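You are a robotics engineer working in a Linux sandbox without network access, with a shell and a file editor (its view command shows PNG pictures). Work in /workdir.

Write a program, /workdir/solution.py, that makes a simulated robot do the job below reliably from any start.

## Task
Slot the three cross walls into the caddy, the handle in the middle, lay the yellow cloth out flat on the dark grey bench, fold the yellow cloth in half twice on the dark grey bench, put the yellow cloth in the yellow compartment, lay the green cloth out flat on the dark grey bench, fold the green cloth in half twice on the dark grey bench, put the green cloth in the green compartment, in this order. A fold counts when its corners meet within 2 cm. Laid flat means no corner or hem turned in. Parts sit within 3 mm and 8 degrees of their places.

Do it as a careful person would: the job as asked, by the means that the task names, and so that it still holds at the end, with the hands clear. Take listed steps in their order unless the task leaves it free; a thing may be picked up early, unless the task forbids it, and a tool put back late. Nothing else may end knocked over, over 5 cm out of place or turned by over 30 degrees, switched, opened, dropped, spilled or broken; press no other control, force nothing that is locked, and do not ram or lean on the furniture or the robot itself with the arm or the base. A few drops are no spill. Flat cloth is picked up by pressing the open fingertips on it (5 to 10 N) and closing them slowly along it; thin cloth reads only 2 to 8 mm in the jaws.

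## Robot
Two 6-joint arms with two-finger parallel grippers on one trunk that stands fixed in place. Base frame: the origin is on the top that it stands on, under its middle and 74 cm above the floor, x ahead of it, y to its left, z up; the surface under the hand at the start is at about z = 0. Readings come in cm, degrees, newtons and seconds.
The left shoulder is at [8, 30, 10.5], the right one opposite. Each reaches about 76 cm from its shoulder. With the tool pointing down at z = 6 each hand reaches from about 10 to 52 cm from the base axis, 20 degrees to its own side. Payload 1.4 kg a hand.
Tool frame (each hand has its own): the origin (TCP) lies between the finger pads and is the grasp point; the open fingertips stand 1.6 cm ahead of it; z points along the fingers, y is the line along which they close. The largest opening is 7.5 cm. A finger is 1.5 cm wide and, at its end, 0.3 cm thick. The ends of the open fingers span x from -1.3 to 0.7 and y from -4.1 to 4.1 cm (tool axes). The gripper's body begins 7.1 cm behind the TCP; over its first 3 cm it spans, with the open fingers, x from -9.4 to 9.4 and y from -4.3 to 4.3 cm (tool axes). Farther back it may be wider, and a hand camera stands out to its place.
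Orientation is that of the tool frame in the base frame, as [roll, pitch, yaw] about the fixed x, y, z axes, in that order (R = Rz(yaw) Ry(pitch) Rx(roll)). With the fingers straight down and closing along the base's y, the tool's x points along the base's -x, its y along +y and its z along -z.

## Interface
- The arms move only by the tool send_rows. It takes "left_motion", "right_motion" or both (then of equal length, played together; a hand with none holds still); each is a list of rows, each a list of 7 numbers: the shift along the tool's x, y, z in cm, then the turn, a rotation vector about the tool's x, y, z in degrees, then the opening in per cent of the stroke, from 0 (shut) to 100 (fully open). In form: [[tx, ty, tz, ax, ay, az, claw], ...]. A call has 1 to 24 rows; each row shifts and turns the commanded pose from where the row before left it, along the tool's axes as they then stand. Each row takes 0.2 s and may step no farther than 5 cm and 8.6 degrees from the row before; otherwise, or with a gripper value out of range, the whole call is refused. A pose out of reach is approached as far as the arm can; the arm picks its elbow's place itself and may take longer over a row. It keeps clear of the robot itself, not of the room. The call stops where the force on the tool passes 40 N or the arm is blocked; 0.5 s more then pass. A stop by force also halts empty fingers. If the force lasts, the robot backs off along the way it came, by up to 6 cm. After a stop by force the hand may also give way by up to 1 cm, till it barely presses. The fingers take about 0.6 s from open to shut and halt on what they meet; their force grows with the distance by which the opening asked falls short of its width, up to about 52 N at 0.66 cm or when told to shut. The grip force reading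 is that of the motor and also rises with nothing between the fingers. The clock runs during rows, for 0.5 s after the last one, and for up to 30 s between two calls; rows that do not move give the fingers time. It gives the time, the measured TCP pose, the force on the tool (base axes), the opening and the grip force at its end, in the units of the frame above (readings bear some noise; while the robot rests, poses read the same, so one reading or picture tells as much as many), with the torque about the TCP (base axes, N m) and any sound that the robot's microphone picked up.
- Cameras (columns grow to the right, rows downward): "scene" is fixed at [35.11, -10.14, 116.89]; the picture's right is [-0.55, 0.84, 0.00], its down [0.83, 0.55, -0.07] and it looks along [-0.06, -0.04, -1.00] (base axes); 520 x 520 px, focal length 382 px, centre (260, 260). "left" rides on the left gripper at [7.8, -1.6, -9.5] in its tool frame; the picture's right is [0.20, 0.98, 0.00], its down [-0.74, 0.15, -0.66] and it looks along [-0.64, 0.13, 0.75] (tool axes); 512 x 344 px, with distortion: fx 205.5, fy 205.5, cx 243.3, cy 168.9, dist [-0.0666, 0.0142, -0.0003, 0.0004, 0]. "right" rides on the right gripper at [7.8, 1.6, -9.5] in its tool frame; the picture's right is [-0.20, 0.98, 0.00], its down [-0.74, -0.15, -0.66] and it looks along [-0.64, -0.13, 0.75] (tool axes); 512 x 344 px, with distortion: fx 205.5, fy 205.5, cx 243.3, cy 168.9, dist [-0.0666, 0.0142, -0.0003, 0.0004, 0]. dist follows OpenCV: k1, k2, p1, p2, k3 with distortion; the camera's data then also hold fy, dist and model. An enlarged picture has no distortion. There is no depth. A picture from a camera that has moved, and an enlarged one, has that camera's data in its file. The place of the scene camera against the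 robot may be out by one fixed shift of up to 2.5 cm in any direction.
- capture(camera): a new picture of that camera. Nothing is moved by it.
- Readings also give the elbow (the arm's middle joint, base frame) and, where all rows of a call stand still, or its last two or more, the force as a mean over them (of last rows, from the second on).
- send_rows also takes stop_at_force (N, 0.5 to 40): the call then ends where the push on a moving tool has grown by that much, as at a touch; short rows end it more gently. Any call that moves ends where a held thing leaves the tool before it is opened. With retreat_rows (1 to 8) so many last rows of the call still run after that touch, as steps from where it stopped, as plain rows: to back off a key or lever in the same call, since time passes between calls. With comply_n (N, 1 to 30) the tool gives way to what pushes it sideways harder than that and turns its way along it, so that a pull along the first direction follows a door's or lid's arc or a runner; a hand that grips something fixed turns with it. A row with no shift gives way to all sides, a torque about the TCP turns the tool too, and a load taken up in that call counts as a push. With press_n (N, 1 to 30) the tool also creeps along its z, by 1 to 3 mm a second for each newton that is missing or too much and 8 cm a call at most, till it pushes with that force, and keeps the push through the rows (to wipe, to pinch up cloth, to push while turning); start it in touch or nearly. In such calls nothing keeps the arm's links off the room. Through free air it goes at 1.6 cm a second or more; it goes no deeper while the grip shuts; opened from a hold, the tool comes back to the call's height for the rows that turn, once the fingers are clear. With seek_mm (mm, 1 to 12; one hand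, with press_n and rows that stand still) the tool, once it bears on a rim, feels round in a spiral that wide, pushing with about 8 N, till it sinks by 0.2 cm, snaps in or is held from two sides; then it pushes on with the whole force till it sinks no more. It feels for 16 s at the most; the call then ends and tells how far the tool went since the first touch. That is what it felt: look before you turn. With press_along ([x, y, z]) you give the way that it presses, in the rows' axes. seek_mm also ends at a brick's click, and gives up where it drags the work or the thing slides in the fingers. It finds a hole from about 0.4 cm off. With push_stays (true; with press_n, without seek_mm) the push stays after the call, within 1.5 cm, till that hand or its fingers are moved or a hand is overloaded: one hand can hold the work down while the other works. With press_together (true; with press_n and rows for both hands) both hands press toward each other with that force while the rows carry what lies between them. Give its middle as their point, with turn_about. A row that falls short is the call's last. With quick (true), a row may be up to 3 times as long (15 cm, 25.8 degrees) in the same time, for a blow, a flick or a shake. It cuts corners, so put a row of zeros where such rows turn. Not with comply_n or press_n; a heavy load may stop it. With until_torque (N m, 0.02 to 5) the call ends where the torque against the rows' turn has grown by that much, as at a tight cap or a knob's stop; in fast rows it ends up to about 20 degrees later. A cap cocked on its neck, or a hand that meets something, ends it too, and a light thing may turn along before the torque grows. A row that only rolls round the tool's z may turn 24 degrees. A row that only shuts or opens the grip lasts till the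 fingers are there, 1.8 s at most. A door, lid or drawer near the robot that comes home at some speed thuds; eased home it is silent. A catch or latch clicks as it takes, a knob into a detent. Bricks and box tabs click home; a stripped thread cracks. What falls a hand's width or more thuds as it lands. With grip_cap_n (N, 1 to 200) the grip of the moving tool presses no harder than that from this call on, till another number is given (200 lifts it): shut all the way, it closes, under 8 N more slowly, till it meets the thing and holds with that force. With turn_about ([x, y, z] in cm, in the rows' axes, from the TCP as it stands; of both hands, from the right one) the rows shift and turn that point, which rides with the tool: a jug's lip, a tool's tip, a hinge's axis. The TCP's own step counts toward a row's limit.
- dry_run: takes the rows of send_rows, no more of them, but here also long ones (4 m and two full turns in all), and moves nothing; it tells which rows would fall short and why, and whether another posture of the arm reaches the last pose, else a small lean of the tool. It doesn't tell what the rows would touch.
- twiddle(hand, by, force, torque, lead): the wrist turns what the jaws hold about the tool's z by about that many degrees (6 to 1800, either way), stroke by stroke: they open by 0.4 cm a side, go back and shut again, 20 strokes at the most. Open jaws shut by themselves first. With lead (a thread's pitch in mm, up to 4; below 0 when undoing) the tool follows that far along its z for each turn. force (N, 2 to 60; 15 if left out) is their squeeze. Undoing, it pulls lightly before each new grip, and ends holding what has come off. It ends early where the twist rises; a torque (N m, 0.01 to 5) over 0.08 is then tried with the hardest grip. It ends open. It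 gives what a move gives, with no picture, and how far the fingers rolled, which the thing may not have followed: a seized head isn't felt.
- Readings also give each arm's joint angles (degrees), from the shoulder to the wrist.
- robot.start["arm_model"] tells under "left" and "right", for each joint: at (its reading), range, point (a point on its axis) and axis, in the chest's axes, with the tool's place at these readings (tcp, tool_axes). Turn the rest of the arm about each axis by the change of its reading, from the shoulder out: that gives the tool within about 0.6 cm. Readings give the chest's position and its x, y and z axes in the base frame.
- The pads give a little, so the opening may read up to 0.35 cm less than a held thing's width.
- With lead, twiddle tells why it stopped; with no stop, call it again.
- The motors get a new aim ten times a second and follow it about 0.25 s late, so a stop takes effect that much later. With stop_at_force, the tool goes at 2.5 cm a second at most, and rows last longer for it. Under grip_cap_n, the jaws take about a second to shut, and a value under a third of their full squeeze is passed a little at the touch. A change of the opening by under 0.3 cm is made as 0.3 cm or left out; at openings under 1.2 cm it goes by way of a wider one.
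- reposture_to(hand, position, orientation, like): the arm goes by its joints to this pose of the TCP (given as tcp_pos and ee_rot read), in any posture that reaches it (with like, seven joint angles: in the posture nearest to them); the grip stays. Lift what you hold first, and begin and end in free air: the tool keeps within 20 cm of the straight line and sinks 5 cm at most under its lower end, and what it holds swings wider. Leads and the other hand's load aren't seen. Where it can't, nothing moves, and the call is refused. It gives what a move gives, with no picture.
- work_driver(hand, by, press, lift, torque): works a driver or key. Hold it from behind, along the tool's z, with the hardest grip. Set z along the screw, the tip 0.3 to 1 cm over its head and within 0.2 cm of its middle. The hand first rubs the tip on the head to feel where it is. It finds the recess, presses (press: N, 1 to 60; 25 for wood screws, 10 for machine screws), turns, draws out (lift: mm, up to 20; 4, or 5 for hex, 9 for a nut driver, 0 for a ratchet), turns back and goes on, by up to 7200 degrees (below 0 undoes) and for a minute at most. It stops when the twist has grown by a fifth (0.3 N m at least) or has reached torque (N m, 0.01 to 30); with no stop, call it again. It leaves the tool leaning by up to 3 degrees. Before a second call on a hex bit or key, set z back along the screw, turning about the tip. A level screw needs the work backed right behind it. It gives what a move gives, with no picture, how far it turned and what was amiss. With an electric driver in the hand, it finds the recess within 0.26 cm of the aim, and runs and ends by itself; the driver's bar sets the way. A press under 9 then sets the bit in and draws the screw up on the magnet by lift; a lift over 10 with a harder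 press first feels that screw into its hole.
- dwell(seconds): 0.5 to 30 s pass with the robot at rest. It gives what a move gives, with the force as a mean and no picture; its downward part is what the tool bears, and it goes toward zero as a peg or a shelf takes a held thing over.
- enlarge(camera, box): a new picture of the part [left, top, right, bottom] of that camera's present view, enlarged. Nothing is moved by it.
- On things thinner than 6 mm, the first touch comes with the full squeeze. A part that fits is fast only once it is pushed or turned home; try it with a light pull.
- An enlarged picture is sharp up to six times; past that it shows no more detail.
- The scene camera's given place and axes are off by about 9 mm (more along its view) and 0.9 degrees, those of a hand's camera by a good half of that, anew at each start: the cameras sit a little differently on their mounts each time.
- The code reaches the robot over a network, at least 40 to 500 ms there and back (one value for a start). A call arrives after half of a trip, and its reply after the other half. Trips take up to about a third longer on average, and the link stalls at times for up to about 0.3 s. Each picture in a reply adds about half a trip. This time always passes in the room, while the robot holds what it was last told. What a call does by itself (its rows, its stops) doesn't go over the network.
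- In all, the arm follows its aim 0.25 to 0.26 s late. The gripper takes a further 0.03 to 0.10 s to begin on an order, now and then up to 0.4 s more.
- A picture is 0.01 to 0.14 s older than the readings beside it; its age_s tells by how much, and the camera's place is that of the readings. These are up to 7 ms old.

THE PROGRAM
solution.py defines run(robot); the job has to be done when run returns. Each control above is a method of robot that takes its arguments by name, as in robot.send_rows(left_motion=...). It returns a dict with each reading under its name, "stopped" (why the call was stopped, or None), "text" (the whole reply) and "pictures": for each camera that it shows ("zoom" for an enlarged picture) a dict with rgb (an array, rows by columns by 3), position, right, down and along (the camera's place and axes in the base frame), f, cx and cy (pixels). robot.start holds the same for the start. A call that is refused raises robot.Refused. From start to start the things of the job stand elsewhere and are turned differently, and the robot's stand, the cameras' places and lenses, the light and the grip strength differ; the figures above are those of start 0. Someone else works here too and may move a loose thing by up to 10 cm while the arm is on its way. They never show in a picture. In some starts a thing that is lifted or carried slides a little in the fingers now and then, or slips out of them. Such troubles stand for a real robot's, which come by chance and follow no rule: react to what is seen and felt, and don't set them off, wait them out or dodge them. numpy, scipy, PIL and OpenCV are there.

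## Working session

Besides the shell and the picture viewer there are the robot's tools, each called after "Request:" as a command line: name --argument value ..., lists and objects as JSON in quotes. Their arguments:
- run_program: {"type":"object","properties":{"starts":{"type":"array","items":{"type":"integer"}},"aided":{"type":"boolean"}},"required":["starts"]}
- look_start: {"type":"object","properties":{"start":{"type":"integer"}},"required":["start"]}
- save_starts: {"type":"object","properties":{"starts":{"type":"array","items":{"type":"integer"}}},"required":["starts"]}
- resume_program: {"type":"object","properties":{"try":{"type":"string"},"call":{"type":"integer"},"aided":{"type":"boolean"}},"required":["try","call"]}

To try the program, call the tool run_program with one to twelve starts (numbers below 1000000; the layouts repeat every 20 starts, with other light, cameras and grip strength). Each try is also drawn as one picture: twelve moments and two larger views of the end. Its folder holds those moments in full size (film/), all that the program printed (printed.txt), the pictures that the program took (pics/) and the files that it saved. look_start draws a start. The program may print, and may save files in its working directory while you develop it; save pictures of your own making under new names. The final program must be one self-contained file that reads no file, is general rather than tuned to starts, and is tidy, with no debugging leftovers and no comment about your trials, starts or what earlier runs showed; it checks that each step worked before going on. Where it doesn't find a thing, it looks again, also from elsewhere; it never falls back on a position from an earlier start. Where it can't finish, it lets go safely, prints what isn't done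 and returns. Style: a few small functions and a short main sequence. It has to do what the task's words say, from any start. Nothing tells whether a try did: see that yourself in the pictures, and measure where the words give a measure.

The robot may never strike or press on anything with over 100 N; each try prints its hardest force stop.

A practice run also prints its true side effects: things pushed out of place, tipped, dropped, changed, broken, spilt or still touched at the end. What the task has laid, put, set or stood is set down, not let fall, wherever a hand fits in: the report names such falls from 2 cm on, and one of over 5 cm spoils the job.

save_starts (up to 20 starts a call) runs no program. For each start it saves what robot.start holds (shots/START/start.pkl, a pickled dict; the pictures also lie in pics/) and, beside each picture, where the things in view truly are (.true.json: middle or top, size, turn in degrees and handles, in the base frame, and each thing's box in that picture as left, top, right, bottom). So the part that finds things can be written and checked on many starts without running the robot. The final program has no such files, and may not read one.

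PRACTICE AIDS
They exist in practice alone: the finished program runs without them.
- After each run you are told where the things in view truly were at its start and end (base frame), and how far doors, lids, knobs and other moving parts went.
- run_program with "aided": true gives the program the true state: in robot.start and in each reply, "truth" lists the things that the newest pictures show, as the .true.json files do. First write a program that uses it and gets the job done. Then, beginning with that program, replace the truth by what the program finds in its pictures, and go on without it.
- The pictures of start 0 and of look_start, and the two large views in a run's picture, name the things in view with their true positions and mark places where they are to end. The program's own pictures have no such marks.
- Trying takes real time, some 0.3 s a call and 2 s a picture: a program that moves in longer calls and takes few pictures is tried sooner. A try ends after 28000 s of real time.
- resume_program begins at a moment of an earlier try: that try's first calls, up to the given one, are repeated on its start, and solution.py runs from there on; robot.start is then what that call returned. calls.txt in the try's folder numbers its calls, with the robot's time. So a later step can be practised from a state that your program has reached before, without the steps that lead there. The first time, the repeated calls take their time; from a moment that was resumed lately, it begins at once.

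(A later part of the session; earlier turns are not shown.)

```bash
cd /workdir && ls && wc -l src/*.py && cat e31.py && cat src/h_cloth.py
```

```text
__pycache__
an.py
an2.py
an3.py
an4.py
an5.py
an6.py
an7.py
an8.py
an9.py
calfit.pkl
dev.py
e1.py
e10.py
e11.py
e12.py
e13.py
e14.py
e15.py
e16.py
e17.py
e18.py
e19.py
e2.py
e20.py
e21.py
e22.py
e23.py
e24.py
e25.py
e26.py
e27.py
e28.py
e29.py
e3.py
e30.py
e31.py
e4.py
e5.py
e6.py
e7.py
e8.py
e9.py
ed.py
geo.py
kin.py
last.sh
lg.sh
lib.py
lib0.py
mk.sh
mock.py
mockc.py
mockr.py
mont.py
old
pics
pics.py
runs
sh.sh
shots
solution.py
src
start0
t1.py
t10.py
t11.py
t12.py
t13.py
t14.py
t15.py
t16.py
t17.py
t18.py
t19.py
t2.py
t20.py
t21.py
t22.py
t23.py
t24.py
t25.py
t26.py
t27.py
t28.py
t29.py
t3.py
t4.py
t5.py
t6.py
t7.py
t8.py
t9.py
v
x_lib.py
x_ridge.py
   98 src/a_head.py
  213 src/b_arm.py
   99 src/c_view.py
  231 src/d_fit.py
   67 src/e_calibrate.py
  105 src/f_cell.py
  248 src/g_walls.py
  413 src/h_cloth.py
  110 src/z_dev.py
 1584 total
def run(robot):
    cell=DEV['cell']=Cell(Spy(robot))
    rng=np.random.default_rng(int(robot.start['pictures']['scene']['rgb'].astype(int).sum()))
    pick=lambda *v: v[rng.integers(len(v))]
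    def stage(name,**par): DEV['stage']=name; PAR.clear(); PAR.update(par); note('PAR',name,par)
    try:
        survey(cell); cell.find_rest()
        for index in (0,1,-1): mark(cell,f'wall{index}'); slot_wall(cell,index)
        cell.home=cell.rest.pose; mark(cell,'rest')
        cell.persist(move_rest,A(-10,-40.7,0))
        redos=1
        for colour in ('yellow','green'):
            DEV['colour']=colour; mark(cell,colour)
            while True:
              try:
                stage('flat',lead=.8); p=lay_flat(cell,colour); mark(cell,colour+'flat',p=p)
                stage('once',lead=0); p,ok=fold_once(cell,colour,p); mark(cell,colour+'once',p=p); note('OK once',ok)
                if not ok and redos: redos-=1; continue
                stage('twice',lead=pick(.5,.9),depth=pick(4.2,4.5),inset=pick(2.5,3.6),beyond=pick(1.,1.5)); p,ok=fold_twice(cell,colour,p); mark(cell,colour+'twice',p=p); note('OK twice',ok)
                if not ok and redos: redos-=1; continue
                stage('in',lead=pick(.8,1.4),depth=pick(1.8,2.3)); put_in(cell,colour,p); mark(cell,colour+'in')
              except Trouble as e:
                note('TROUBLE',e,traceback.format_exc()); cell.let_go()
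                if redos: redos-=1; continue
                if colour=='yellow': slide(cell,see_cloth(cell,colour,A(30,-22,0)),A(42,-62,0))
              break
        cell.persist(move_rest,at(cell.home[0]),[bearing(cell.home[1][:,0])]); cell.stand_aside()
    except Exception: note(traceback.format_exc())


# ---------------------------------------------------------------- seeing the cloths

SIDE, CELL = 28.2, .2
DIAGONALS = np.array([[1, 1, 0], [-1, 1, 0], [-1, -1, 0], [1, -1, 0.]])


class Patch(Placed):
    """A cloth's outline, with the rectangle round it, whose x lies within 45 degrees of `toward`."""

    def __init__(self, grid, mask, toward):
        points = self.points = grid[mask] * [1, 1, 0]
        self.area, self.depths = len(points) * CELL ** 2, CELL * ndimage.distance_transform_edt(mask)[mask]
        middle, _, angle = cv2.minAreaRect(np.float32(points[:, :2]))
        self.angle = toward + wrap(angle - toward, 90)
        self.origin, self.axes = at(middle), turn(self.angle * UP)
        local = (points - self.origin) @ self.axes
        self.size = np.ptp(local, axis=0)[:2] + CELL
        reach = local @ DIAGONALS.T
        self.corners = np.array([points[r > r.max() - CELL].mean(0) for r in reach.T]) + CELL / 2 * DIAGONALS @ self.axes.T

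    def lies_flat(self):
        sides = np.linalg.norm(self.corners - np.roll(self.corners, 1, 0), axis=1)
        return self.area > .945 * SIDE ** 2 and sides.min() > SIDE - 1

    def neighbours(self):
        """The two neighbouring tips that look most like corners of the cloth, the left one first as seen from its middle."""
        def bluntness(tip):
            return max((np.linalg.norm(self.points - tip, axis=1) < 5).sum() * CELL ** 2 / (25 * np.pi) - .26, 0)

        hull, found = cv2.approxPolyDP(cv2.convexHull(np.float32(self.points[:, :2])), .8, True)[:, 0], []
        for left, right in itertools.permutations(map(at, hull), 2):
            outward, span = unit(np.cross(left - right, UP)), dist(left, right)
            beyond = ((self.points - left) @ outward > 0).mean()
            found.append((bluntness(left) + bluntness(right) + beyond - .08 * outward[0] - min(span, SIDE) / 200
                          + max(13 - span, span - 30, 0), len(found), left, right))
        return min(found)[2:]


def cloth_patch(cell, view, colour, toward, least=40):
    """The largest patch of this colour on the bench, or None."""
    grid = ground_grid((-25, -102), (62, 2), CELL, .15)
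    mask = view.sample(grid, tints(view)[colour]) > .5
    for body in (cell.caddy, cell.rest):
        mask &= ~within((grid - body.origin) @ body.axes, *(body.high.max(0)[:2] + 1.2)).astype(bool)
    labels, _ = ndimage.label(ndimage.binary_opening(mask, iterations=2))
    sizes = np.bincount(labels.ravel(), minlength=2)[1:]
    if sizes.max() * CELL ** 2 < least:
        return None
    return Patch(grid, ndimage.binary_fill_holes(labels == 1 + sizes.argmax()), toward)


def see_cloth(cell, colour, expected, toward=0.):
    """The cloth from above, with the arms out of the way of the place where it is expected."""
    for _ in range(4):
        aside = expected[1] < -42
        cell.stand_aside(*((35, -5, 36) if aside else ()))
        view = cell.overhead(None if aside else expected + 24 * DIAGONALS)
        patch = cloth_patch(cell, view, colour, toward) or cloth_patch(cell, cell.overhead(), colour, toward)
        if patch is None:
            expected = at([30, -85 - expected[1]])
        elif (patch.origin[1] < -42) == aside and (aside or dist(patch.origin, expected) < 9):
            note(f'  see {colour} at {patch.origin[:2]} {patch.angle:.1f} size {patch.size} area {patch.area:.0f} sides {np.linalg.norm(patch.corners - np.roll(patch.corners, 1, 0), axis=1)} {true_cloth(cell, colour, patch)}')  # dev
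            keep_patch(view, patch)  # dev
            return patch
        else:
            expected = patch.origin
    raise Trouble(f'the {colour} cloth was not found')


def sight_hem(cell, view, colour, corner, outward, inward, inset, doubt=2.5):
    """The point of the hem at `inset` from this corner, as a hand's picture shows it; as expected where it is hidden."""
    expected = corner + inset * inward
    grid = ground_grid(np.minimum(corner, expected) - doubt - 1, np.maximum(corner, expected) + doubt + 1, .1, .2)
    labels, _ = ndimage.label(ndimage.binary_opening(view.sample(grid, tints(view)[colour]) > .5))
    points = grid[labels == 1 + np.argmax(np.bincount(labels.ravel(), minlength=2)[1:])] * [1, 1, 0]
    if len(points) < 100:
        raise Lost(f'the {colour} cloth is not where it was')
    reach = points @ unit(outward - inward)
    tip = points[reach > reach.max() - .15].mean(0)
    band = points[abs((points - tip) @ inward - inset) < .5]
    found = tip + inset * inward + max((band - tip) @ outward, default=9) * outward
    ring = np.array([p + .5 * heading(a) for p in (tip, found) for a in range(0, 360, 45)])
    hidden = any((body.cast(view.origin, ring - view.origin)[0] < 1).any() for body in (cell.caddy, *cell.screens()))
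    im = view.rgb.copy(); [cv2.circle(im, tuple(int(x) for x in view.pixels(p + .2 * UP)), 3, (255, 0, 255), 1) for p in (tip, found)]; keep_image(im, 's')  # dev
    note(f'   hem {(found - expected)[:2]} hidden {hidden} held {view.holds(view.pixels(ring)).all()}')  # dev
    if hidden or not view.holds(view.pixels(ring)).all():
        return expected
    if dist(tip, corner) > doubt or dist(found, expected) > doubt + inset:
        raise Lost(f'the {colour} cloth is not where it was')
    return found


# ---------------------------------------------------------------- handling the cloths

PRESS, HELD = 8., .1


def bear(arms, force):
    """Let the hands, which touch the bench, bear straight down with this force."""
    rows = {arm: [] for arm in arms}
    for arm in arms:
        for arm.push in np.linspace(arm.push, force, 5)[1:]:
            rows[arm] += arm.rows([(*arm.aim, arm.opening)])
    send(rows)


def press(spots):
    """Bring open fingertips down on the bench at a pose for each arm, till both fingers of each hand bear."""
    drive({arm: [raised(pose, 1.5)] for arm, pose in spots.items()}, step=2)
    settle(*spots, within=.15, tries=2)
    drive({arm: [pose] for arm, pose in spots.items()}, step=.5)
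    for arm in spots: log(arm, 'touch')  # dev
    bear(spots, PRESS)
    rolls, last = dict.fromkeys(spots, 1.2), dict.fromkeys(spots, 0.)
    for _ in range(6):
        plans = {}
        for arm in spots:
            (tip, axes), axis = arm.aim, unit(np.cross(UP, arm.aim[1][:, 1]))
            moment, lack = arm.read('moment') @ axis, PRESS - arm.read('wrist_force')[2]
            log(arm, f'level {moment:.2f} push {arm.push:.1f}')  # dev
            roll = np.sign(moment) * (abs(moment) > .016 * arm.opening and rolls[arm] > .4)
            rolls[arm] /= 2 if roll * last[arm] < 0 else 1
            if roll or lack > 2.5:
                arm.push = min(arm.push + np.clip(lack / 3, 0, 1.5), 1.6 * PRESS)
                plans[arm], last[arm] = [(tip - .03 * UP, turn(roll * rolls[arm] * axis) @ axes)], roll or last[arm]
        if not plans:
            break
        drive(plans)


def pinch(spots, way, opening):
    """Gather cloth between pressed fingertips. Along `way` one finger sweeps while the other pins; with none, both sweep."""
    press(spots)
    lead = PAR['lead']
    aims = {arm: arm.aim for arm in spots}
    for width in (opening, 1.3, 0):
        for _ in range(3):
            try:
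                drive({arm: [(tip + (lead + (opening - max(width, .4)) / 2) * way, axes, width)] for arm, (tip, axes) in aims.items()},
                      step=.5, grip=.35 if width else STROKE)
                if not width:
                    send({arm: [[0] * 7] for arm in spots})
                break
            except Slipped:
                for arm in spots:
                    arm.push, arm.opening = PRESS, min(arm.opening, arm.width)
    for arm in spots: log(arm, 'pinched')  # dev
    held = {arm: (at(arm.pose[0], tip[2]), axes) for arm, (tip, axes) in spots.items()}
    bear(spots, 0)
    return held


def take_hems(cell, colour, corners, way, inset, depth, opening):
    """Pinch up `depth` of the hem from which `way` leads into the cloth. Each arm has a corner and tool axes that face in from it."""
    inward = {arm: unit(np.cross(axes[:, 1], UP)) for arm, (_, axes) in corners.items()}

    def over(arm, along, height):
        corner, axes = corners[arm]
        return arm.reaching(corner + along * inward[arm] + height * UP, arm.attitude(corner, axes))

    drive({arm: arm.route(*over(arm, inset - 5, 8), 10, opening) for arm in corners})
    drive({arm: [over(arm, inset - 1.3, 5.5)] for arm in corners})
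    hems = {arm: sight_hem(cell, look(arm), colour, corner, -way, inward[arm], inset) for arm, (corner, _) in corners.items()}
    tr('before')  # dev
    held = pinch({arm: (hems[arm] + (depth - opening / 2) * way + (.05 + .6 * axes[:, 2] @ inward[arm]) * UP, axes)
                  for arm, (_, axes) in corners.items()}, way, opening)
    tr('pinched', corners)  # dev
    return held


def haul(plans, **how):
    """Move hands that hold cloth; layers that settle in the fingers stop the robot, which then goes on."""
    for _ in range(4):
        try:
            drive(plans, **how)
            plans = dict.fromkeys(plans, [])
        except Slipped:
            arm, stops = next(iter(plans.items()))
            nearest = int(np.argmin([np.linalg.norm(stop[0] - arm.aim[0]) for stop in stops]))
            plans = {arm: stops[nearest:] for arm, stops in plans.items()}
        if min(arm.width for arm in plans) < HELD:
            break
        if not any(plans.values()):
            return
    raise Slipped('the cloth is not in the fingers')


def along(spots, way, *steps):
    """Stops for each arm from its pose: so far along `way`, so high, and with the fingertips trailing by so many degrees."""
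    return {arm: [(tip + ahead * way + height * UP, turn(tilt * np.cross(UP, way)) @ axes, *opening)
                  for ahead, height, tilt, *opening in steps] for arm, (tip, axes) in spots.items()}


def iron(hems, way):
    """Sweep a finger of each hand out to a pose on the hem, low enough to unroll it, and press it flat."""
    drive(along(hems, way, (-1.5, 1.5, -5), (.2, 1.5, -5)), step=.7)
    drive(along(hems, way, (.8, .6, -5), (.8, .3, -5)), step=.3)
    bear(hems, PRESS)
    send({arm: [arm.row(inverse(arm.base, *arm.command))] * 5 for arm in hems})
    bear(hems, 0)
    drive(along(hems, way, (.8, 4.5, -5)), step=1.5)


def lay_hems(hems, way, depth):
    """Lower the held hems, so that each comes to lie at its pose, let them go and smooth them out."""
    haul(along(hems, way, (-depth - 2, 2.5, 18), (-depth, 1.5, 18)), step=1.)
    tr('down', hems)  # dev
    drive(along(hems, way, (1 - depth, 1.8, 18, 3)), grip=.8)
    iron(hems, way)
    tr('ironed')  # dev


def trail(patch, grip, path):
    """How far a cloth turns that is drawn along `path` by the point `grip`, given from its middle."""
    turned = 0.
    for step in np.diff(path, axis=0):
        turned += np.degrees(np.cross(turn(turned * UP) @ grip, step)[2] / (patch.size @ patch.size / 14 + grip @ grip))
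    return turned


def slide(cell, patch, goal):
    """Draw the cloth to the goal by a fingertip, pressed on where that turns it square on the way."""
    arm, way, found = cell.right, unit(goal - patch.origin), []
    inner = patch.points[patch.depths > min(3, .7 * patch.depths.max())]
    for grip, quarter in itertools.product(np.unique(inner.round(), axis=0) - patch.origin, (-90, 0, 90)):
        by = quarter - wrap(patch.angle, 90)
        path = np.linspace(patch.origin + grip, goal + turn(by * UP) @ grip, 10)
        if abs(by) < 60 and all(19 < dist(p, arm.base) < 58 for p in path):
            found.append((abs(trail(patch, grip, path) - by) + abs(by) / 5 - grip @ way + 20 * max(3 - grip @ way, 0), len(found), path, by))
    if not found:
        raise Trouble('the cloth is out of reach')
    _, _, path, by = min(found)
    note(f' slide {patch.origin} -> {goal} by {by:.0f} cost {min(found)[0]:.0f} path {path[0]} {path[-1]}')  # dev
    yaw = bearing(path.mean(0) - arm.base)
    poses = [arm.reaching(p, arm.attitude(p, tool(yaw + turned))) for p, turned in zip(path, np.linspace(-by / 2, by / 2, 10))]
    arm.move(*arm.route(*raised(poses[0], 2), 9, 0))
    arm.move(poses[0], step=.8)
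    bear([arm], 4)
    arm.move(*poses[1:], step=1.8)
    bear([arm], 0)
    arm.move((at(arm.pose[0], 6),), step=2)


def swivel(cell, patch, goal, by):
    """Turn a cloth by this angle and bring it to the goal, under two pressed fingertips."""
    arm, yaw = cell.right, patch.angle + 90 * (patch.size[0] > 1.4 * patch.size[1])
    yaw += 180 * round((bearing(patch.origin - arm.base) - by / 2 - yaw) / 180)
    arm.move(*arm.route(patch.origin + 3 * UP, tool(yaw), 9, STROKE))
    press({arm: (patch.origin + .1 * UP, tool(yaw))})
    (start, axes), more = arm.aim, by * 1.04
    arm.move((at([(start[0] + goal[0]) / 2, min(start[1], goal[1])], start[2]), turn(.8 * more * UP) @ axes),
             (at(goal, start[2]), turn(more * UP) @ axes), step=1.2, spin=3)
    log(arm, f'swivelled {by:.0f}')  # dev
    bear([arm], 0)
    arm.move((goal + 6 * UP,), step=2)


def bring(cell, colour, patch, goal, angle):
    """Bring a folded cloth to the goal, with its outline's x at this angle; gives its outline there."""
    for _ in range(3):
        if dist(patch.origin, goal) < 2 and abs(patch.angle - angle) < 8:
            break
        swivel(cell, patch, goal, angle - patch.angle)
        patch = see_cloth(cell, colour, goal, angle)
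    return patch


# ---------------------------------------------------------------- laying flat, folding and putting away


def spread(cell, colour, patch):
    """Take the cloth by two neighbouring corners, draw it taut, lift it till it hangs and lay it down trailing."""
    arms, (left, right) = cell.arms, patch.neighbours()
    angle, place = bearing(np.cross(left - right, UP)), at([cell.right.base[0] + 37, cell.caddy.origin[1] - 29])
    note(f' spread {left} {right} angle {angle:.0f}'); DEV['F'] = (place, 0); keep_patch(DEV['view'], patch, [left, right])  # dev
    if abs(angle) > 15 or dist((left + right) / 2, place) > 5:
        by = np.clip(-angle, -100, 100)
        return swivel(cell, patch, place - turn(-angle * UP) @ ((left + right) / 2 - patch.origin), by)

    def line(x, span, lean):
        return {arm: (place + [x, arm.side * span / 2, 0], tool(-90 * arm.side, lean + 5 * arm.side)) for arm in arms}

    depth = 3.2 if patch.area > .55 * SIDE ** 2 else 5.2
    held = take_hems(cell, colour, {arm: (corner, tool(angle - 90 * arm.side, 30 + 5 * arm.side)) for arm, corner in zip(arms, (left, right))},
                     -heading(angle), 2.2, depth, 4.2)
    span = dist(*[tip for tip, _ in held.values()])
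    haul(along(held, -X, (0, 4, 0)), step=1.4)
    for span in np.arange(span - 1, SIDE - 1, 1.5):
        haul(along(line(-2, span, 30), -X, (0, 8, 0)), step=1.4)
        taut = dist(*[arm.pose[0] for arm in arms])
        note(f'   span {span:.1f} taut {taut:.1f} w {[a.width for a in arms]}')  # dev
        if taut < span - 1.3:
            break
    haul(along(line(0, taut, 30), -X, (-3, 20, 10), (-7, 30, 18)), step=2)
    tr('hung', arms); keep_image(cell.overhead().rgb, 'h')  # dev
    haul(along(line(0, taut, 25), -X, (-3, 25.5, 18), (2, 23, 18), (13, 12, 18)), step=1.5)
    lay_hems(line(-27, taut, 10), -X, 3.3)
    drive(along(line(-27, taut + 6, 10), -X, (-10, 11, 0)), step=2.5)


def lay_flat(cell, colour):
    """Bring the cloth, flat and square, to where both hands reach it."""
    goal, expected = at([cell.right.base[0] + 26.5, cell.caddy.origin[1] - 16.5 - SIDE / 2]), at([25, -62])
    for _ in range(16):
        patch = see_cloth(cell, colour, expected)
        expected = goal if patch.origin[0] > goal[0] - 6 or patch.origin[1] > -36 else at([goal[0], patch.origin[1] + 4])
        try:
            if dist(patch.origin, goal) > (6 if patch.lies_flat() else 11):
                slide(cell, patch, expected)
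            elif not patch.lies_flat():
                spread(cell, colour, patch)
            elif dist(patch.origin, goal) > 1.5 or abs(patch.angle) > 6:
                swivel(cell, patch, goal, -patch.angle)
            else:
                return patch
        except (Lost, Stopped) as trouble:
            note('RETRY lay_flat', repr(trouble))  # dev
            cell.let_go()
    raise Trouble(f'the {colour} cloth could not be laid flat')


def fold_once(cell, colour, patch):
    """Pinch up the cloth's middle line at both ends, lift it till the halves hang together, and lay them down."""
    arms, way, opening = cell.arms, -patch.axes[:, 0], 4.6
    inward = {arm: -arm.side * patch.axes[:, 1] for arm in arms}
    sides = dict(zip(arms, (patch.corners[[0, 1]], patch.corners[[3, 2]])))
    spots = {arm: (sides[arm].mean(0), tool(patch.angle - 90, lean)) for arm, lean in zip(arms, (20, 5))}
    drive({arm: arm.route(*raised(spot, 9), 10, opening) for arm, spot in spots.items()})
    for arm, bias in zip(arms, (.1, .45)):
        view = look(arm)
        ends = [sight_hem(cell, view, colour, corner, end * way, inward[arm], .3) for corner, end in zip(sides[arm], (-1, 1))]
        spots[arm] = np.mean(ends, 0) + 1.7 * inward[arm] - bias * way + .1 * UP, spots[arm][1]
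    DEV['F'] = (patch.origin, patch.angle); tr('before')  # dev
    held = {arm: (tip - .3 * inward[arm], axes) for arm, (tip, axes) in pinch(spots, 0 * way, opening).items()}
    tr('pinched', arms)  # dev
    hang = (SIDE - opening) / 2
    haul(along(held, way, (0, 4, 0), (0, 8, 4), (-3, hang + 1.5, 10), (-4, hang + 3, 12)), step=1.4)
    tr('hung', arms[:1])  # dev
    haul(along(held, way, (-2, hang + .8, 12), (2.5, hang - .8, 16), (6.5, hang - 3, 20), (11.5, 3, 20), (13.5, .8, 20)), step=1.2)
    drive(along(held, way, (14.3, 1.2, 20, 3)), grip=.8)
    drive(along({arm: (tip - inward[arm], axes) for arm, (tip, axes) in held.items()}, way, (14, 7, 10), (6, 10, 5)), step=2)
    strip = see_cloth(cell, colour, patch.origin + 7 * way)
    tr('done')  # dev
    return strip, strip.area > .485 * patch.area and abs(strip.size - [14.5, 28.7]).max() < 1


def fold_twice(cell, colour, patch):
    """Turn the strip, take its far end by the two corners, carry it over and lay it on the near end."""
    arm, depth, inset = cell.right, PAR['depth'], PAR['inset']
    patch = bring(cell, colour, patch, at([arm.base[0] + 26, cell.caddy.origin[1] - 22.5]), -90)
    way, inward, axes = -patch.axes[:, 1], -patch.axes[:, 0], tool(patch.angle + 180, 5)
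    DEV['F'] = (patch.origin, patch.angle + 90)  # dev
    start, _ = take_hems(cell, colour, {arm: (patch.corners[0], axes)}, way, inset, depth, depth + .7)[arm]
    hem = patch.corners[3] + inset * inward
    run = dist(start, hem) - depth - .6
    rise = [(run * (1 - np.cos(np.pi * part)) / 2, .42 * run * np.sin(np.pi * part), 18 * part) for part in (.14, .28, .4, .5)]
    haul(along({arm: (start, axes)}, way, *rise), step=1.4)
    for doubt, steps in ((6, ((-depth - 6.5, 6.5, 18), (-depth - 4, 4, 18))), (2.5, ())):
        with contextlib.suppress(Lost):
            hem = sight_hem(cell, look(arm), colour, hem - inset * inward, way, inward, inset, doubt)
        if steps:
            haul(along({arm: (hem, axes)}, way, *steps), step=1.2)
    lay_hems({arm: (hem, axes)}, way, depth + .1 - PAR['beyond'])
    if inset > 3:
        corner = {arm: (hem + (1.3 - inset) * inward, axes)}
        drive(along(corner, way, (-7, 4.5, 0), (-7, 1.5, 0)), step=1.5)
        iron(corner, way)
    arm.move((hem - 10 * way - 3 * inward + 11 * UP,), step=2.5)
    packet = see_cloth(cell, colour, patch.origin + 7 * way)
    tr('done')  # dev
    return packet, is_packet(packet)


def is_packet(patch):
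    return 188 < patch.area < 215 and patch.size.max() < 15.8


def draw_in(cell, colour, patch, middle, yaw):
    """Take the folded cloth by its fold, and draw it over the side of the caddy into the compartment round `middle`."""
    arm, way, depth = cell.right, heading(yaw + 90), PAR['depth']
    DEV['F'] = (patch.origin, patch.angle)  # dev
    held = take_hems(cell, colour, {arm: (patch.corners[0], tool(patch.angle - 90))}, -patch.axes[:, 0],
                     dist(*patch.corners[[0, 3]]) / 2, depth, depth + 1.3)
    end = 7.3 - depth
    path = along({arm: (middle, tool(yaw))}, way, (-14, 11, 10), (-5, 11, 10), (.6, 6.2, 5), (end, 2.3, 0))
    haul({arm: [raised(held[arm], 2), *path[arm]]}, step=1.2, spin=4)
    DEV['F'] = (middle, yaw + 90); tr('laid', [arm])  # dev
    drive(along({arm: (middle, tool(yaw))}, way, (end + .3, 3, 0, 2.4)), grip=.8)
    arm.move(raised(arm.aim, 9), step=1.5)


def put_in(cell, colour, patch):
    """Turn the cloth's fold toward its compartment and put it in, till none of it is left on the bench."""
    for _ in range(4):
        cell.find_caddy()
        middle, yaw = cell.caddy.point((1 if colour == 'yellow' else -1) * PITCH / 2, 0, 0), wrap(bearing(cell.caddy.axes[:, 0]), 180)
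        place = np.maximum(middle - 22.5 * heading(yaw + 90), [cell.right.base[0] + 12.5, -99, 0])
        patch = bring(cell, colour, patch, place, yaw + 90)
        try:
            draw_in(cell, colour, patch, middle, yaw)
        except (Lost, Stopped) as trouble:
            note('RETRY put_in', repr(trouble))  # dev
            cell.let_go()
        cell.stand_aside()
        keep_image(cell.overhead(cell.caddy.corners()).rgb, 'e'); tr('done')  # dev
        patch = cloth_patch(cell, cell.overhead(place + 26 * DIAGONALS), colour, yaw + 90, 8)
        if patch is None:
            return
        if not is_packet(patch):
            break
    raise Trouble(f'the {colour} cloth did not go into its compartment')
```

```bash
cd /workdir && cat src/a_head.py src/b_arm.py src/z_dev.py
```

```text
"""Slot the cross walls into the caddy, then fold both cloths twice and put each in its compartment.

Lengths are in cm and angles in degrees, in the robot's base frame.
"""
import contextlib
import copy
import itertools

import cv2
import numpy as np
from scipy import ndimage, optimize
from scipy.spatial.transform import Rotation

X, Y, UP = np.eye(3)


class Trouble(Exception):
    """A step that cannot be done or did not work."""


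class Stopped(Trouble):
    """A move that the robot cut short."""


class Lost(Trouble):
    """A thing that is not where it was thought to be."""


class Slipped(Stopped):
    """A held thing left the fingers."""


def unit(v):
    return np.asarray(v, float) / max(np.linalg.norm(v), 1e-9)


def heading(deg):
    return np.array([np.cos(np.radians(deg)), np.sin(np.radians(deg)), 0.])


def bearing(v):
    return np.degrees(np.arctan2(v[1], v[0]))


def wrap(deg, period=360):
    return (deg + period / 2) % period - period / 2


def at(p, z=0.):
    return np.array([p[0], p[1], z], float)


def dist(p, q):
    return float(np.hypot(p[0] - q[0], p[1] - q[1]))


def turn(vector):
    return Rotation.from_rotvec(vector, degrees=True).as_matrix()


def turn_of(matrix):
    return Rotation.from_matrix(matrix).as_rotvec(degrees=True)


def tool(yaw, lean=0.):
    """Tool axes with the fingers leaning by `lean` toward `yaw`, the camera behind them."""
    c, s = np.cos(np.radians(lean)), np.sin(np.radians(lean))
    ahead = heading(yaw)
    return np.column_stack([-c * ahead - s * UP, np.cross(UP, ahead), s * ahead - c * UP])


ORIGIN = np.zeros(3), np.eye(3)


def carried(pose, start, end):
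    """Where a pose (point, axes) gets to when it rides along from pose `start` to pose `end`."""
    twist = end[1] @ start[1].T
    return end[0] + twist @ (pose[0] - start[0]), twist @ pose[1]


def raised(pose, by):
    return pose[0] + by * UP, pose[1]


class Placed:
    """Something with an `origin` and `axes`."""

    @property
    def pose(self):
        return self.origin, self.axes

    def placed(self, origin, axes):
        other = copy.copy(self)
        other.origin, other.axes = np.array(origin, float), axes
        return other

    def carried(self, start, end):
        return self.placed(*carried(self.pose, start, end))


# ---------------------------------------------------------------- arms

LINKS = np.array([26.4, 25.22, 7.4])
SHOULDER, HAND, HAND_OFFSET, TIP, STROKE, ELBOW_BEND = 2., 16.63, 4.4, 1.6, 7.5, 13.77
JOINT_LOW = np.array([-145, -88, ELBOW_BEND, -88, -88, -118])
JOINT_HIGH = np.array([145, 118, 175, 88, 88, 118])
GIVE = np.array([.41, .41, .41, 3.3, 3.3, 3.3])  # degrees that a joint yields to 1 N cm per degree
SAG = np.array([[0, 0, 0], [.13, .08, .03], [0, .06, .02], [0, 0, .25], [0, 0, 0], [0, 0, 0]])


def link_angles(q):
    return np.radians([q[1], q[1] + q[2] - ELBOW_BEND, q[1] + q[2] + q[3]])


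def forward(base, q):
    """The fingertip point and tool axes at these joint angles."""
    angles = link_angles(q)
    wrist = base + (SHOULDER + LINKS @ np.sin(angles)) * heading(q[0]) + LINKS @ np.cos(angles) * UP
    axes = turn(q[0] * UP) @ Rotation.from_euler('YXZ', [q[1] + q[2] + q[3], -q[4], q[5]], degrees=True).as_matrix()
    return wrist + axes @ [HAND_OFFSET, 0, HAND + TIP], axes


def inverse(base, tip, axes):
    """The joint angles for a pose; a point too far away gives a straight elbow."""
    upper, fore, link = LINKS
    z, wrist = axes[:, 2], tip - axes @ [HAND_OFFSET, 0, HAND + TIP] - base
    out = unit(at(wrist))
    pitch = np.arctan2(z @ out, z[2]) % (2 * np.pi)
    a, b = wrist @ out - SHOULDER - link * np.sin(pitch), wrist[2] - link * np.cos(pitch)
    elbow = np.arccos(np.clip((a * a + b * b - upper ** 2 - fore ** 2) / (2 * upper * fore), -1, 1))
    shoulder = np.arctan2(a, b) - np.arctan2(fore * np.sin(elbow), upper + fore * np.cos(elbow))
    x = np.cos(pitch) * out - np.sin(pitch) * UP
    q = np.degrees([np.arctan2(out[1], out[0]), shoulder, elbow, pitch - shoulder - elbow,
                    np.arcsin(z[1] * out[0] - z[0] * out[1]), np.arctan2(-axes[:, 1] @ x, axes[:, 0] @ x)])
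    return q + [0, 0, ELBOW_BEND, -ELBOW_BEND, 0, 0]


def trailing(q, side):
    """How far each joint stays behind its command: by its load, and by its friction in the way it turns."""
    reach = LINKS @ np.sin(link_angles(q))
    return (np.array([.12 * side, -.13 - .006 * reach, -.04, 0, .007 * q[4], .14 * side]),
            np.array([.33, .1 + .029 * reach, .92, .95, .95, .82]))


class Arm:
    """One arm. A pose is (fingertip point, tool axes) as it truly is, once `error` has been measured."""

    def __init__(self, robot, name):
        self.robot, self.name, self.reply = robot, name, robot.start
        self.side = 1 if name == 'left' else -1
        self.base = np.array([6., 30. * self.side, 10.5])
        self.error = np.zeros(15)  # joint offsets, shift of the base, shift and turn of the camera
        self.opening, self.push = self.width, 0.  # push: the force with which it is to bear down
        self.eye = View(robot.start['pictures'][name]).carried(self.reading, ORIGIN)
        self.anchor()

    def read(self, what):
        return np.array(self.reply[f'{self.name}_{what}'])

    @property
    def width(self):
        return float(self.read('gripper_width'))

    @property
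    def reading(self):
        axes = Rotation.from_euler('xyz', self.read('ee_rot'), degrees=True).as_matrix()
        return self.read('tcp_pos') + TIP * axes[:, 2], axes

    @property
    def pose(self):
        return self.true(self.reading)

    def true(self, reading):
        q = inverse(self.base, *reading)
        return forward(self.base + self.error[6:9], q + self.error[:6] + SAG @ np.sin(link_angles(q)))

    def joints(self, tip, axes):
        """What the joints read at a true pose."""
        q = inverse(self.base + self.error[6:9], tip, axes)
        return q - self.error[:6] - SAG @ np.sin(link_angles(q))

    def margin(self, tip, axes):
        """Degrees left to the nearest joint limit."""
        q = self.joints(tip, axes)
        return min((q - JOINT_LOW).min(), (JOINT_HIGH - q).min(), q[2] - ELBOW_BEND - 10)

    def anchor(self):
        """Make the commanded pose a known one: the present pose."""
        tip, axes = self.command = self.reading
        self.aim, self.lead, self.push = self.pose, np.zeros(6), 0.
        try:
            self.reply = self.robot.reposture_to(
                hand=self.name, position=(tip - TIP * axes[:, 2]).tolist(),
                orientation=Rotation.from_matrix(axes).as_euler('xyz', degrees=True).tolist())
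        except self.robot.Refused:
            pass

    def attitude(self, tip, axes):
        """The tool's lean outward, lean sideways and roll, as seen from the arm's base."""
        local = turn([0, -180, 0]) @ turn(-bearing(tip - self.base) * UP) @ axes
        return Rotation.from_matrix(local).as_euler('YXZ', degrees=True) * [-1, 1, 1]

    def reaching(self, tip, attitude):
        """The pose with this attitude, leant farther out and rolled back where the joints need it."""
        out, side, roll = attitude
        while out < 80:
            axes = turn(bearing(tip - self.base) * UP) @ Rotation.from_euler(
                'YXZ', [180 - out, side, roll], degrees=True).as_matrix()
            q = self.joints(tip, axes)
            if abs(q[5]) > JOINT_HIGH[5] - 2 and abs(roll) > 1:
                roll -= np.sign(roll)
            elif q[3] > JOINT_HIGH[3] - 2 or q[2] < ELBOW_BEND + 12:
                out += .5
            elif self.margin(tip, axes) > 1.9:
                return tip, axes
            else:
                break
        raise Trouble(f'the {self.name} hand cannot reach {tip.round(1)}')

    def between(self, start, end, count):
        """Poses and openings along the straight line between two stops."""
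        a, b = self.attitude(*start[:2]), self.attitude(*end[:2])
        return [(*self.reaching(start[0] + t * (end[0] - start[0]), a + t * (b - a)), start[2] + t * (end[2] - start[2]))
                for t in np.arange(1, count + 1) / count]

    def row(self, q):
        """The row that takes the commanded pose to these joint readings."""
        (p, a), (r, b) = self.command, forward(self.base, np.clip(q, JOINT_LOW + .5, JOINT_HIGH - .5))
        self.command = r, b
        shift = a.T @ (r - TIP * b[:, 2] - p + TIP * a[:, 2])
        return [*shift.tolist(), *turn_of(a.T @ b).tolist(), float(np.clip(100 * self.opening / STROKE, 0, 100))]

    def rows(self, poses):
        """Rows through the poses; each joint is led by its dead band in the way it turns."""
        rows, last = [], self.joints(*self.aim)
        for tip, axes, self.opening in poses:
            q = self.joints(tip, axes)
            load, band = trailing(q, self.side)
            self.lead = self.lead + np.clip(np.clip(self.lead + 8 * (q - last), -band, band) - self.lead, -1, 1)
            rise = np.array([forward(self.base, q + step)[0][2] - forward(self.base, q - step)[0][2] for step in np.eye(6) / 2])
            rows.append(self.row(q + load + self.lead - self.push * GIVE * rise))
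            last, self.aim = q, (tip, axes)
        return rows

    def move(self, *stops, **how):
        drive({self: stops}, **how)

    def route(self, tip, axes, height, opening=None):
        """Stops that lead up to `height`, round the arm's base and down to the pose."""
        start = self.aim[0]
        ends = np.array([[dist(p, self.base), bearing(p - self.base), *self.attitude(p, a)]
                         for p, a in (self.aim, (tip, axes))])
        stops = [(at(start, max(start[2], height)),)]
        for t in np.linspace(0, 1, max(4, int(np.ptp(ends[:, 1]) / 20)))[1:]:
            radius, angle, *attitude = ends[0] + t * (ends[1] - ends[0])
            z = max(height, start[2] + t * (tip[2] - start[2]))
            stops.append((*self.reaching(at(self.base + radius * heading(angle), z), attitude), opening))
        return stops + [(tip, axes)]


def send(rows, **options):
    """Play rows for one arm or both; a stop leaves the commanded pose unknown, so it is set anew."""
    arms = list(rows)
    for i in range(0, len(rows[arms[0]]), 24):
        reply = arms[0].robot.send_rows(**{a.name + '_motion': rows[a][i:i + 24] for a in arms}, **options)
        for arm in arms:
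            arm.reply = reply
        if reply['stopped'] or 'out of reach' in reply['text']:
            for arm in arms:
                arm.opening = rows[arm][i][6] * STROKE / 100
                arm.anchor()
            why = str(reply['stopped'] or 'a pose was out of reach')
            raise (Slipped if 'left the tool' in why else Stopped)(why)


def drive(plans, step=3.4, spin=6., grip=2.5, **options):
    """Move arms together through stops (tip, axes, opening); None keeps what was before."""
    paths = {arm: [(*arm.aim, arm.opening)] for arm in plans}
    for stops in itertools.zip_longest(*plans.values(), fillvalue=()):
        ends = {arm: tuple(old if new is None else new for old, new in zip(paths[arm][-1], (*stop, None, None, None)))
                for arm, stop in zip(plans, stops)}
        count = 1
        while True:
            legs = {arm: arm.between(paths[arm][-1], ends[arm], count) for arm in plans}
            need = max(max(np.linalg.norm(b[0] - a[0]) / step, np.linalg.norm(turn_of(a[1].T @ b[1])) / spin,
                           abs(b[2] - a[2]) / grip)
                       for arm in plans for a, b in zip(paths[arm][-1:] + legs[arm], legs[arm]))
            if need <= 1.001 or count > 150:
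                break
            count = int(np.ceil(count * need - .001))
        for arm in plans:
            paths[arm] += legs[arm]
    send({arm: arm.rows(paths[arm][1:]) for arm in plans}, **options)


def settle(*arms, within=.15, tries=3):
    """Work the arms, in free air, up to the poses they were aimed at."""
    for _ in range(tries):
        rows = {}
        for arm in arms:
            off, twist = arm.aim[0] - arm.pose[0], turn_of(arm.aim[1] @ arm.pose[1].T)
            if np.linalg.norm(off) < within and np.linalg.norm(twist) < 4 * within:
                continue
            goal, now, start = arm.joints(*arm.aim), arm.joints(*arm.pose), inverse(arm.base, *arm.command)
            load, band = trailing(goal, arm.side)
            lag, way = start - now - load, np.sign(goal - now)
            arm.lead = np.where(abs(goal - now) > .12, way * np.clip(way * lag, band, 2.2 * band), .5 * lag)
            rows[arm] = [arm.row(start + t * (goal + load + arm.lead - start)) for t in (.5, 1, 1)]
        if not rows:
            return
        send(rows)
import time, pickle, builtins, traceback
np.set_printoptions(precision=2, suppress=True, linewidth=200)
T0=time.time(); DEV={'n':0,'truth':{},'t':0,'calls':0}
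def note(*a): builtins.print(*a,file=open('log.txt','a'))
def A(*v): return np.array(v,float)
class Spy:
    def __init__(s,robot): s.r=robot; s.start=robot.start; s.Refused=robot.Refused; s.see(robot.start)
    def see(s,r):
        if r.get('truth') is not None and r.get('pictures'):
            DEV['truth']=r['truth']
            for t in r['truth']:
                if t['name'] in ('cloth caddy','wall rest'):
                    now=np.r_[t['centre'][:2],t['yaw']]; old=DEV.setdefault(t['name'],now)
                    if dist(now,old)>.45 or abs(wrap(now[2]-old[2]))>1.5: note('   SHIFT',t['name'],old,now,'call',DEV['calls']); DEV[t['name']]=now
        DEV['t']=r.get('t',DEV['t'])
    def __getattr__(s,k):
        def f(**kw):
            DEV['calls']+=1
            r=getattr(s.r,k)(**kw); s.see(r)
            if r.get('stopped'): note('   STOP',DEV['calls'],str(r['stopped'])[:150])
            if 'out of reach' in r.get('text',''): note('   TEXT',DEV['calls'],[l[:500] for l in r['text'].split('\n') if 'reach' in l])
            return r
        return f
def log(a,what=''):
    p,R=a.pose
    note(f"  {what} {a.name[0]} t={DEV['t']} c={DEV['calls']} real={time.time()-T0:.0f} tip={p} d={p-a.aim[0]} dR={turn_of(R@a.aim[1].T).round(1)} F={a.read('wrist_force')} w={a.width}")
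def things(name): return [t for t in DEV['truth'] if t['name']==name]
def true_wall(cell,goal):
    W=things('end wall')+things('handle wall'); C=things('cloth caddy')
    if not W or not C: return None
    w=min(W,key=lambda t:dist(t['centre'],goal.origin)); c=C[0]; R=turn(wrap(c['yaw']-90,180)*UP)
    d=(A(*w['centre'])-at(c['centre']))@R; d[0]=wrap(d[0],PITCH); d[2]-=.5+w['size'][2]/2
    return f"{d} yaw {wrap(w['yaw']-c['yaw'],180):.0f} tilt {w['tilt']} z {w['foot_top_z']} caddy {c['centre'][:2]} {c['yaw']}"
def keep_image(im,tag=''):
    DEV['n']+=1; cv2.imwrite(f"k{DEV['n']:03d}_{DEV['calls']}{tag}.jpg",np.ascontiguousarray(im[...,::-1]))
def keep(v,bodies,others=()):
    im=v.rgb.copy()
    for b in bodies:
        for u in outline(v,b,list(others),.4)[1]:
            x,y=u.round().astype(int); im[y,x]=(255,0,255)
    keep_image(im)
def safe(f,*a,**k):
    try: return f(*a,**k)
    except Trouble as e: note('   TROUBLE',e)
def true_cloth(cell,colour,patch=None):
    T=things(colour+' cloth'); C=things('cloth caddy') or [DEV.get('cad')]
    if not T: return 'unseen'
    c=DEV['cad']=C[0]; t=T[0]
    P=np.array([carried((A(*p),np.eye(3)),(at(c['centre']),turn(wrap(c['yaw']-90,180)*UP)),cell.caddy.pose)[0] for p in t['own_corners']])
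    D=sorted(np.linalg.norm(a-b) for a,b in itertools.combinations(P,2))
    s=f"TRUE open {t['lies_open']} top {t['top_z']} d {A(*D).round(1)} corners {' '.join(str(p.round(1)) for p in P)}"
    if patch is not None and D[0]>20: s+=f" err {A(*[min(dist(p,q) for p in P) for q in patch.corners]).round(1)}"
    return s
PAR={}
def keep_patch(v,patch,marks=None):
    DEV['view']=v; g=ground_grid(patch.origin-22,patch.origin+22,.11)[::-1,::-1]; im=v.sample(g)
    if marks is None and patch.size.max()<18: cv2.imwrite(f"p{DEV['n']+1:03d}.png",v.sample(patch.origin+ground_grid((-10,-10),(10,10),.07,.5)@patch.axes.T)[...,::-1])
    for c in patch.corners if marks is None else marks: cv2.circle(im,tuple(int(x) for x in ((g[0,0]-c)[1::-1]/.11)),3,(255,0,255),1)
    keep_image(im,'c' if marks is None else 'n')
class _P(pickle.Pickler):
    def persistent_id(s,o):
        if isinstance(o,type) and globals().get(o.__name__) is o: return o.__name__
        if isinstance(o,Spy): return 'ROBOT'
def _new(c): return c.__new__(c)
class _P2(_P):
    def reducer_override(s,o):
        if not isinstance(o,type) and globals().get(type(o).__name__) is type(o): return (object.__new__,(type(o),),o.__dict__)
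        return NotImplemented
def mark(cell,name,**extra):
    note(f"## {name} call {DEV['calls']+DEV.get('base',0)} t={DEV['t']}")
    with open(f'cp_{name}.pkl','wb') as f: _P2(f).dump((cell,extra,DEV['calls']+DEV.get('base',0),DEV.get('cad')))
def restore(robot,run,name):
    spy=Spy(robot)
    class U(pickle.Unpickler):
        def persistent_load(s,k): return spy if k=='ROBOT' else globals()[k]
    import glob
    cell,extra,DEV['base'],DEV['cad']=U(open(f'/workdir/runs/{run}/cp_{name}.pkl','rb')).load()
    for a in cell.arms: a.__dict__.setdefault('push',0.)
    DEV["cell"]=cell; return cell,extra
def true_corners(cell,colour):
    T=things(colour+' cloth'); C=things('cloth caddy') or [DEV.get('cad')]
    if not T: return None
    c=DEV['cad']=C[0]
    return np.array([carried((A(*p),np.eye(3)),(at(c['centre']),turn(wrap(c['yaw']-90,180)*UP)),cell.caddy.pose)[0] for p in T[0]['own_corners']])
def zoom(arm,tag):
    p=arm.pose[0]; keep_image(look(arm,np.array([p+A(x,y,z) for x in (-7,7) for y in (-4,4) for z in (-3,3)])).rgb,tag)
def tr(tag,arms=(),close=False):
    import json
    frame=DEV['F']
    cell=DEV['cell']; colour=DEV['colour']
    for a in arms:
        if close and len(arms)>1: zoom(a,tag[:2]+a.name[0])
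        else: keep_image(look(a).rgb,tag[:2]+a.name[0])
    if not things(colour+' cloth') or (not arms and tag in ('ironed',)): cell.overhead()
    P=true_corners(cell,colour)
    if P is None: return note('  ',tag,'unseen')
    T=turn(frame[1]*UP); P=(P-at(frame[0]))@T
    D=sorted(np.linalg.norm(a-b) for a,b in itertools.combinations(P,2))
    note(f"   {tag:8s} w {A(*[a.width for a in cell.arms])} d {A(*D).round(1)} P {' '.join(str(p.round(1)) for p in P)}")
    d=dict(tag=tag,stage=DEV.get('stage'),colour=colour,par=dict(PAR),n=DEV['n'],P=P,tips=[(a.pose[0]-at(frame[0]))@T for a in cell.arms],w=[a.width for a in cell.arms],top=things(colour+' cloth')[0]['top_z'])
    open('rec.jsonl','a').write(json.dumps(d,default=lambda o:np.round(o,2).tolist())+'\n')
def resume(robot,runs):
    import glob,re
    t=robot.start['t']; c=[]
    for r in runs:
        for f in glob.glob(f'/workdir/runs/{r}_start*/log.txt'):
            for m in re.finditer(r'^## (\S+) call (\d+) t=(\S+)',open(f).read(),re.M): c.append((abs(float(m[3])-t),f.split('/')[-2],m[1]))
    _,run,name=min(c); note('resumed',run,name,t,_)
    cell,extra=restore(robot,run,name); DEV['colour']='green' if 'green' in name else 'yellow'
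    return cell,extra,run,name
```

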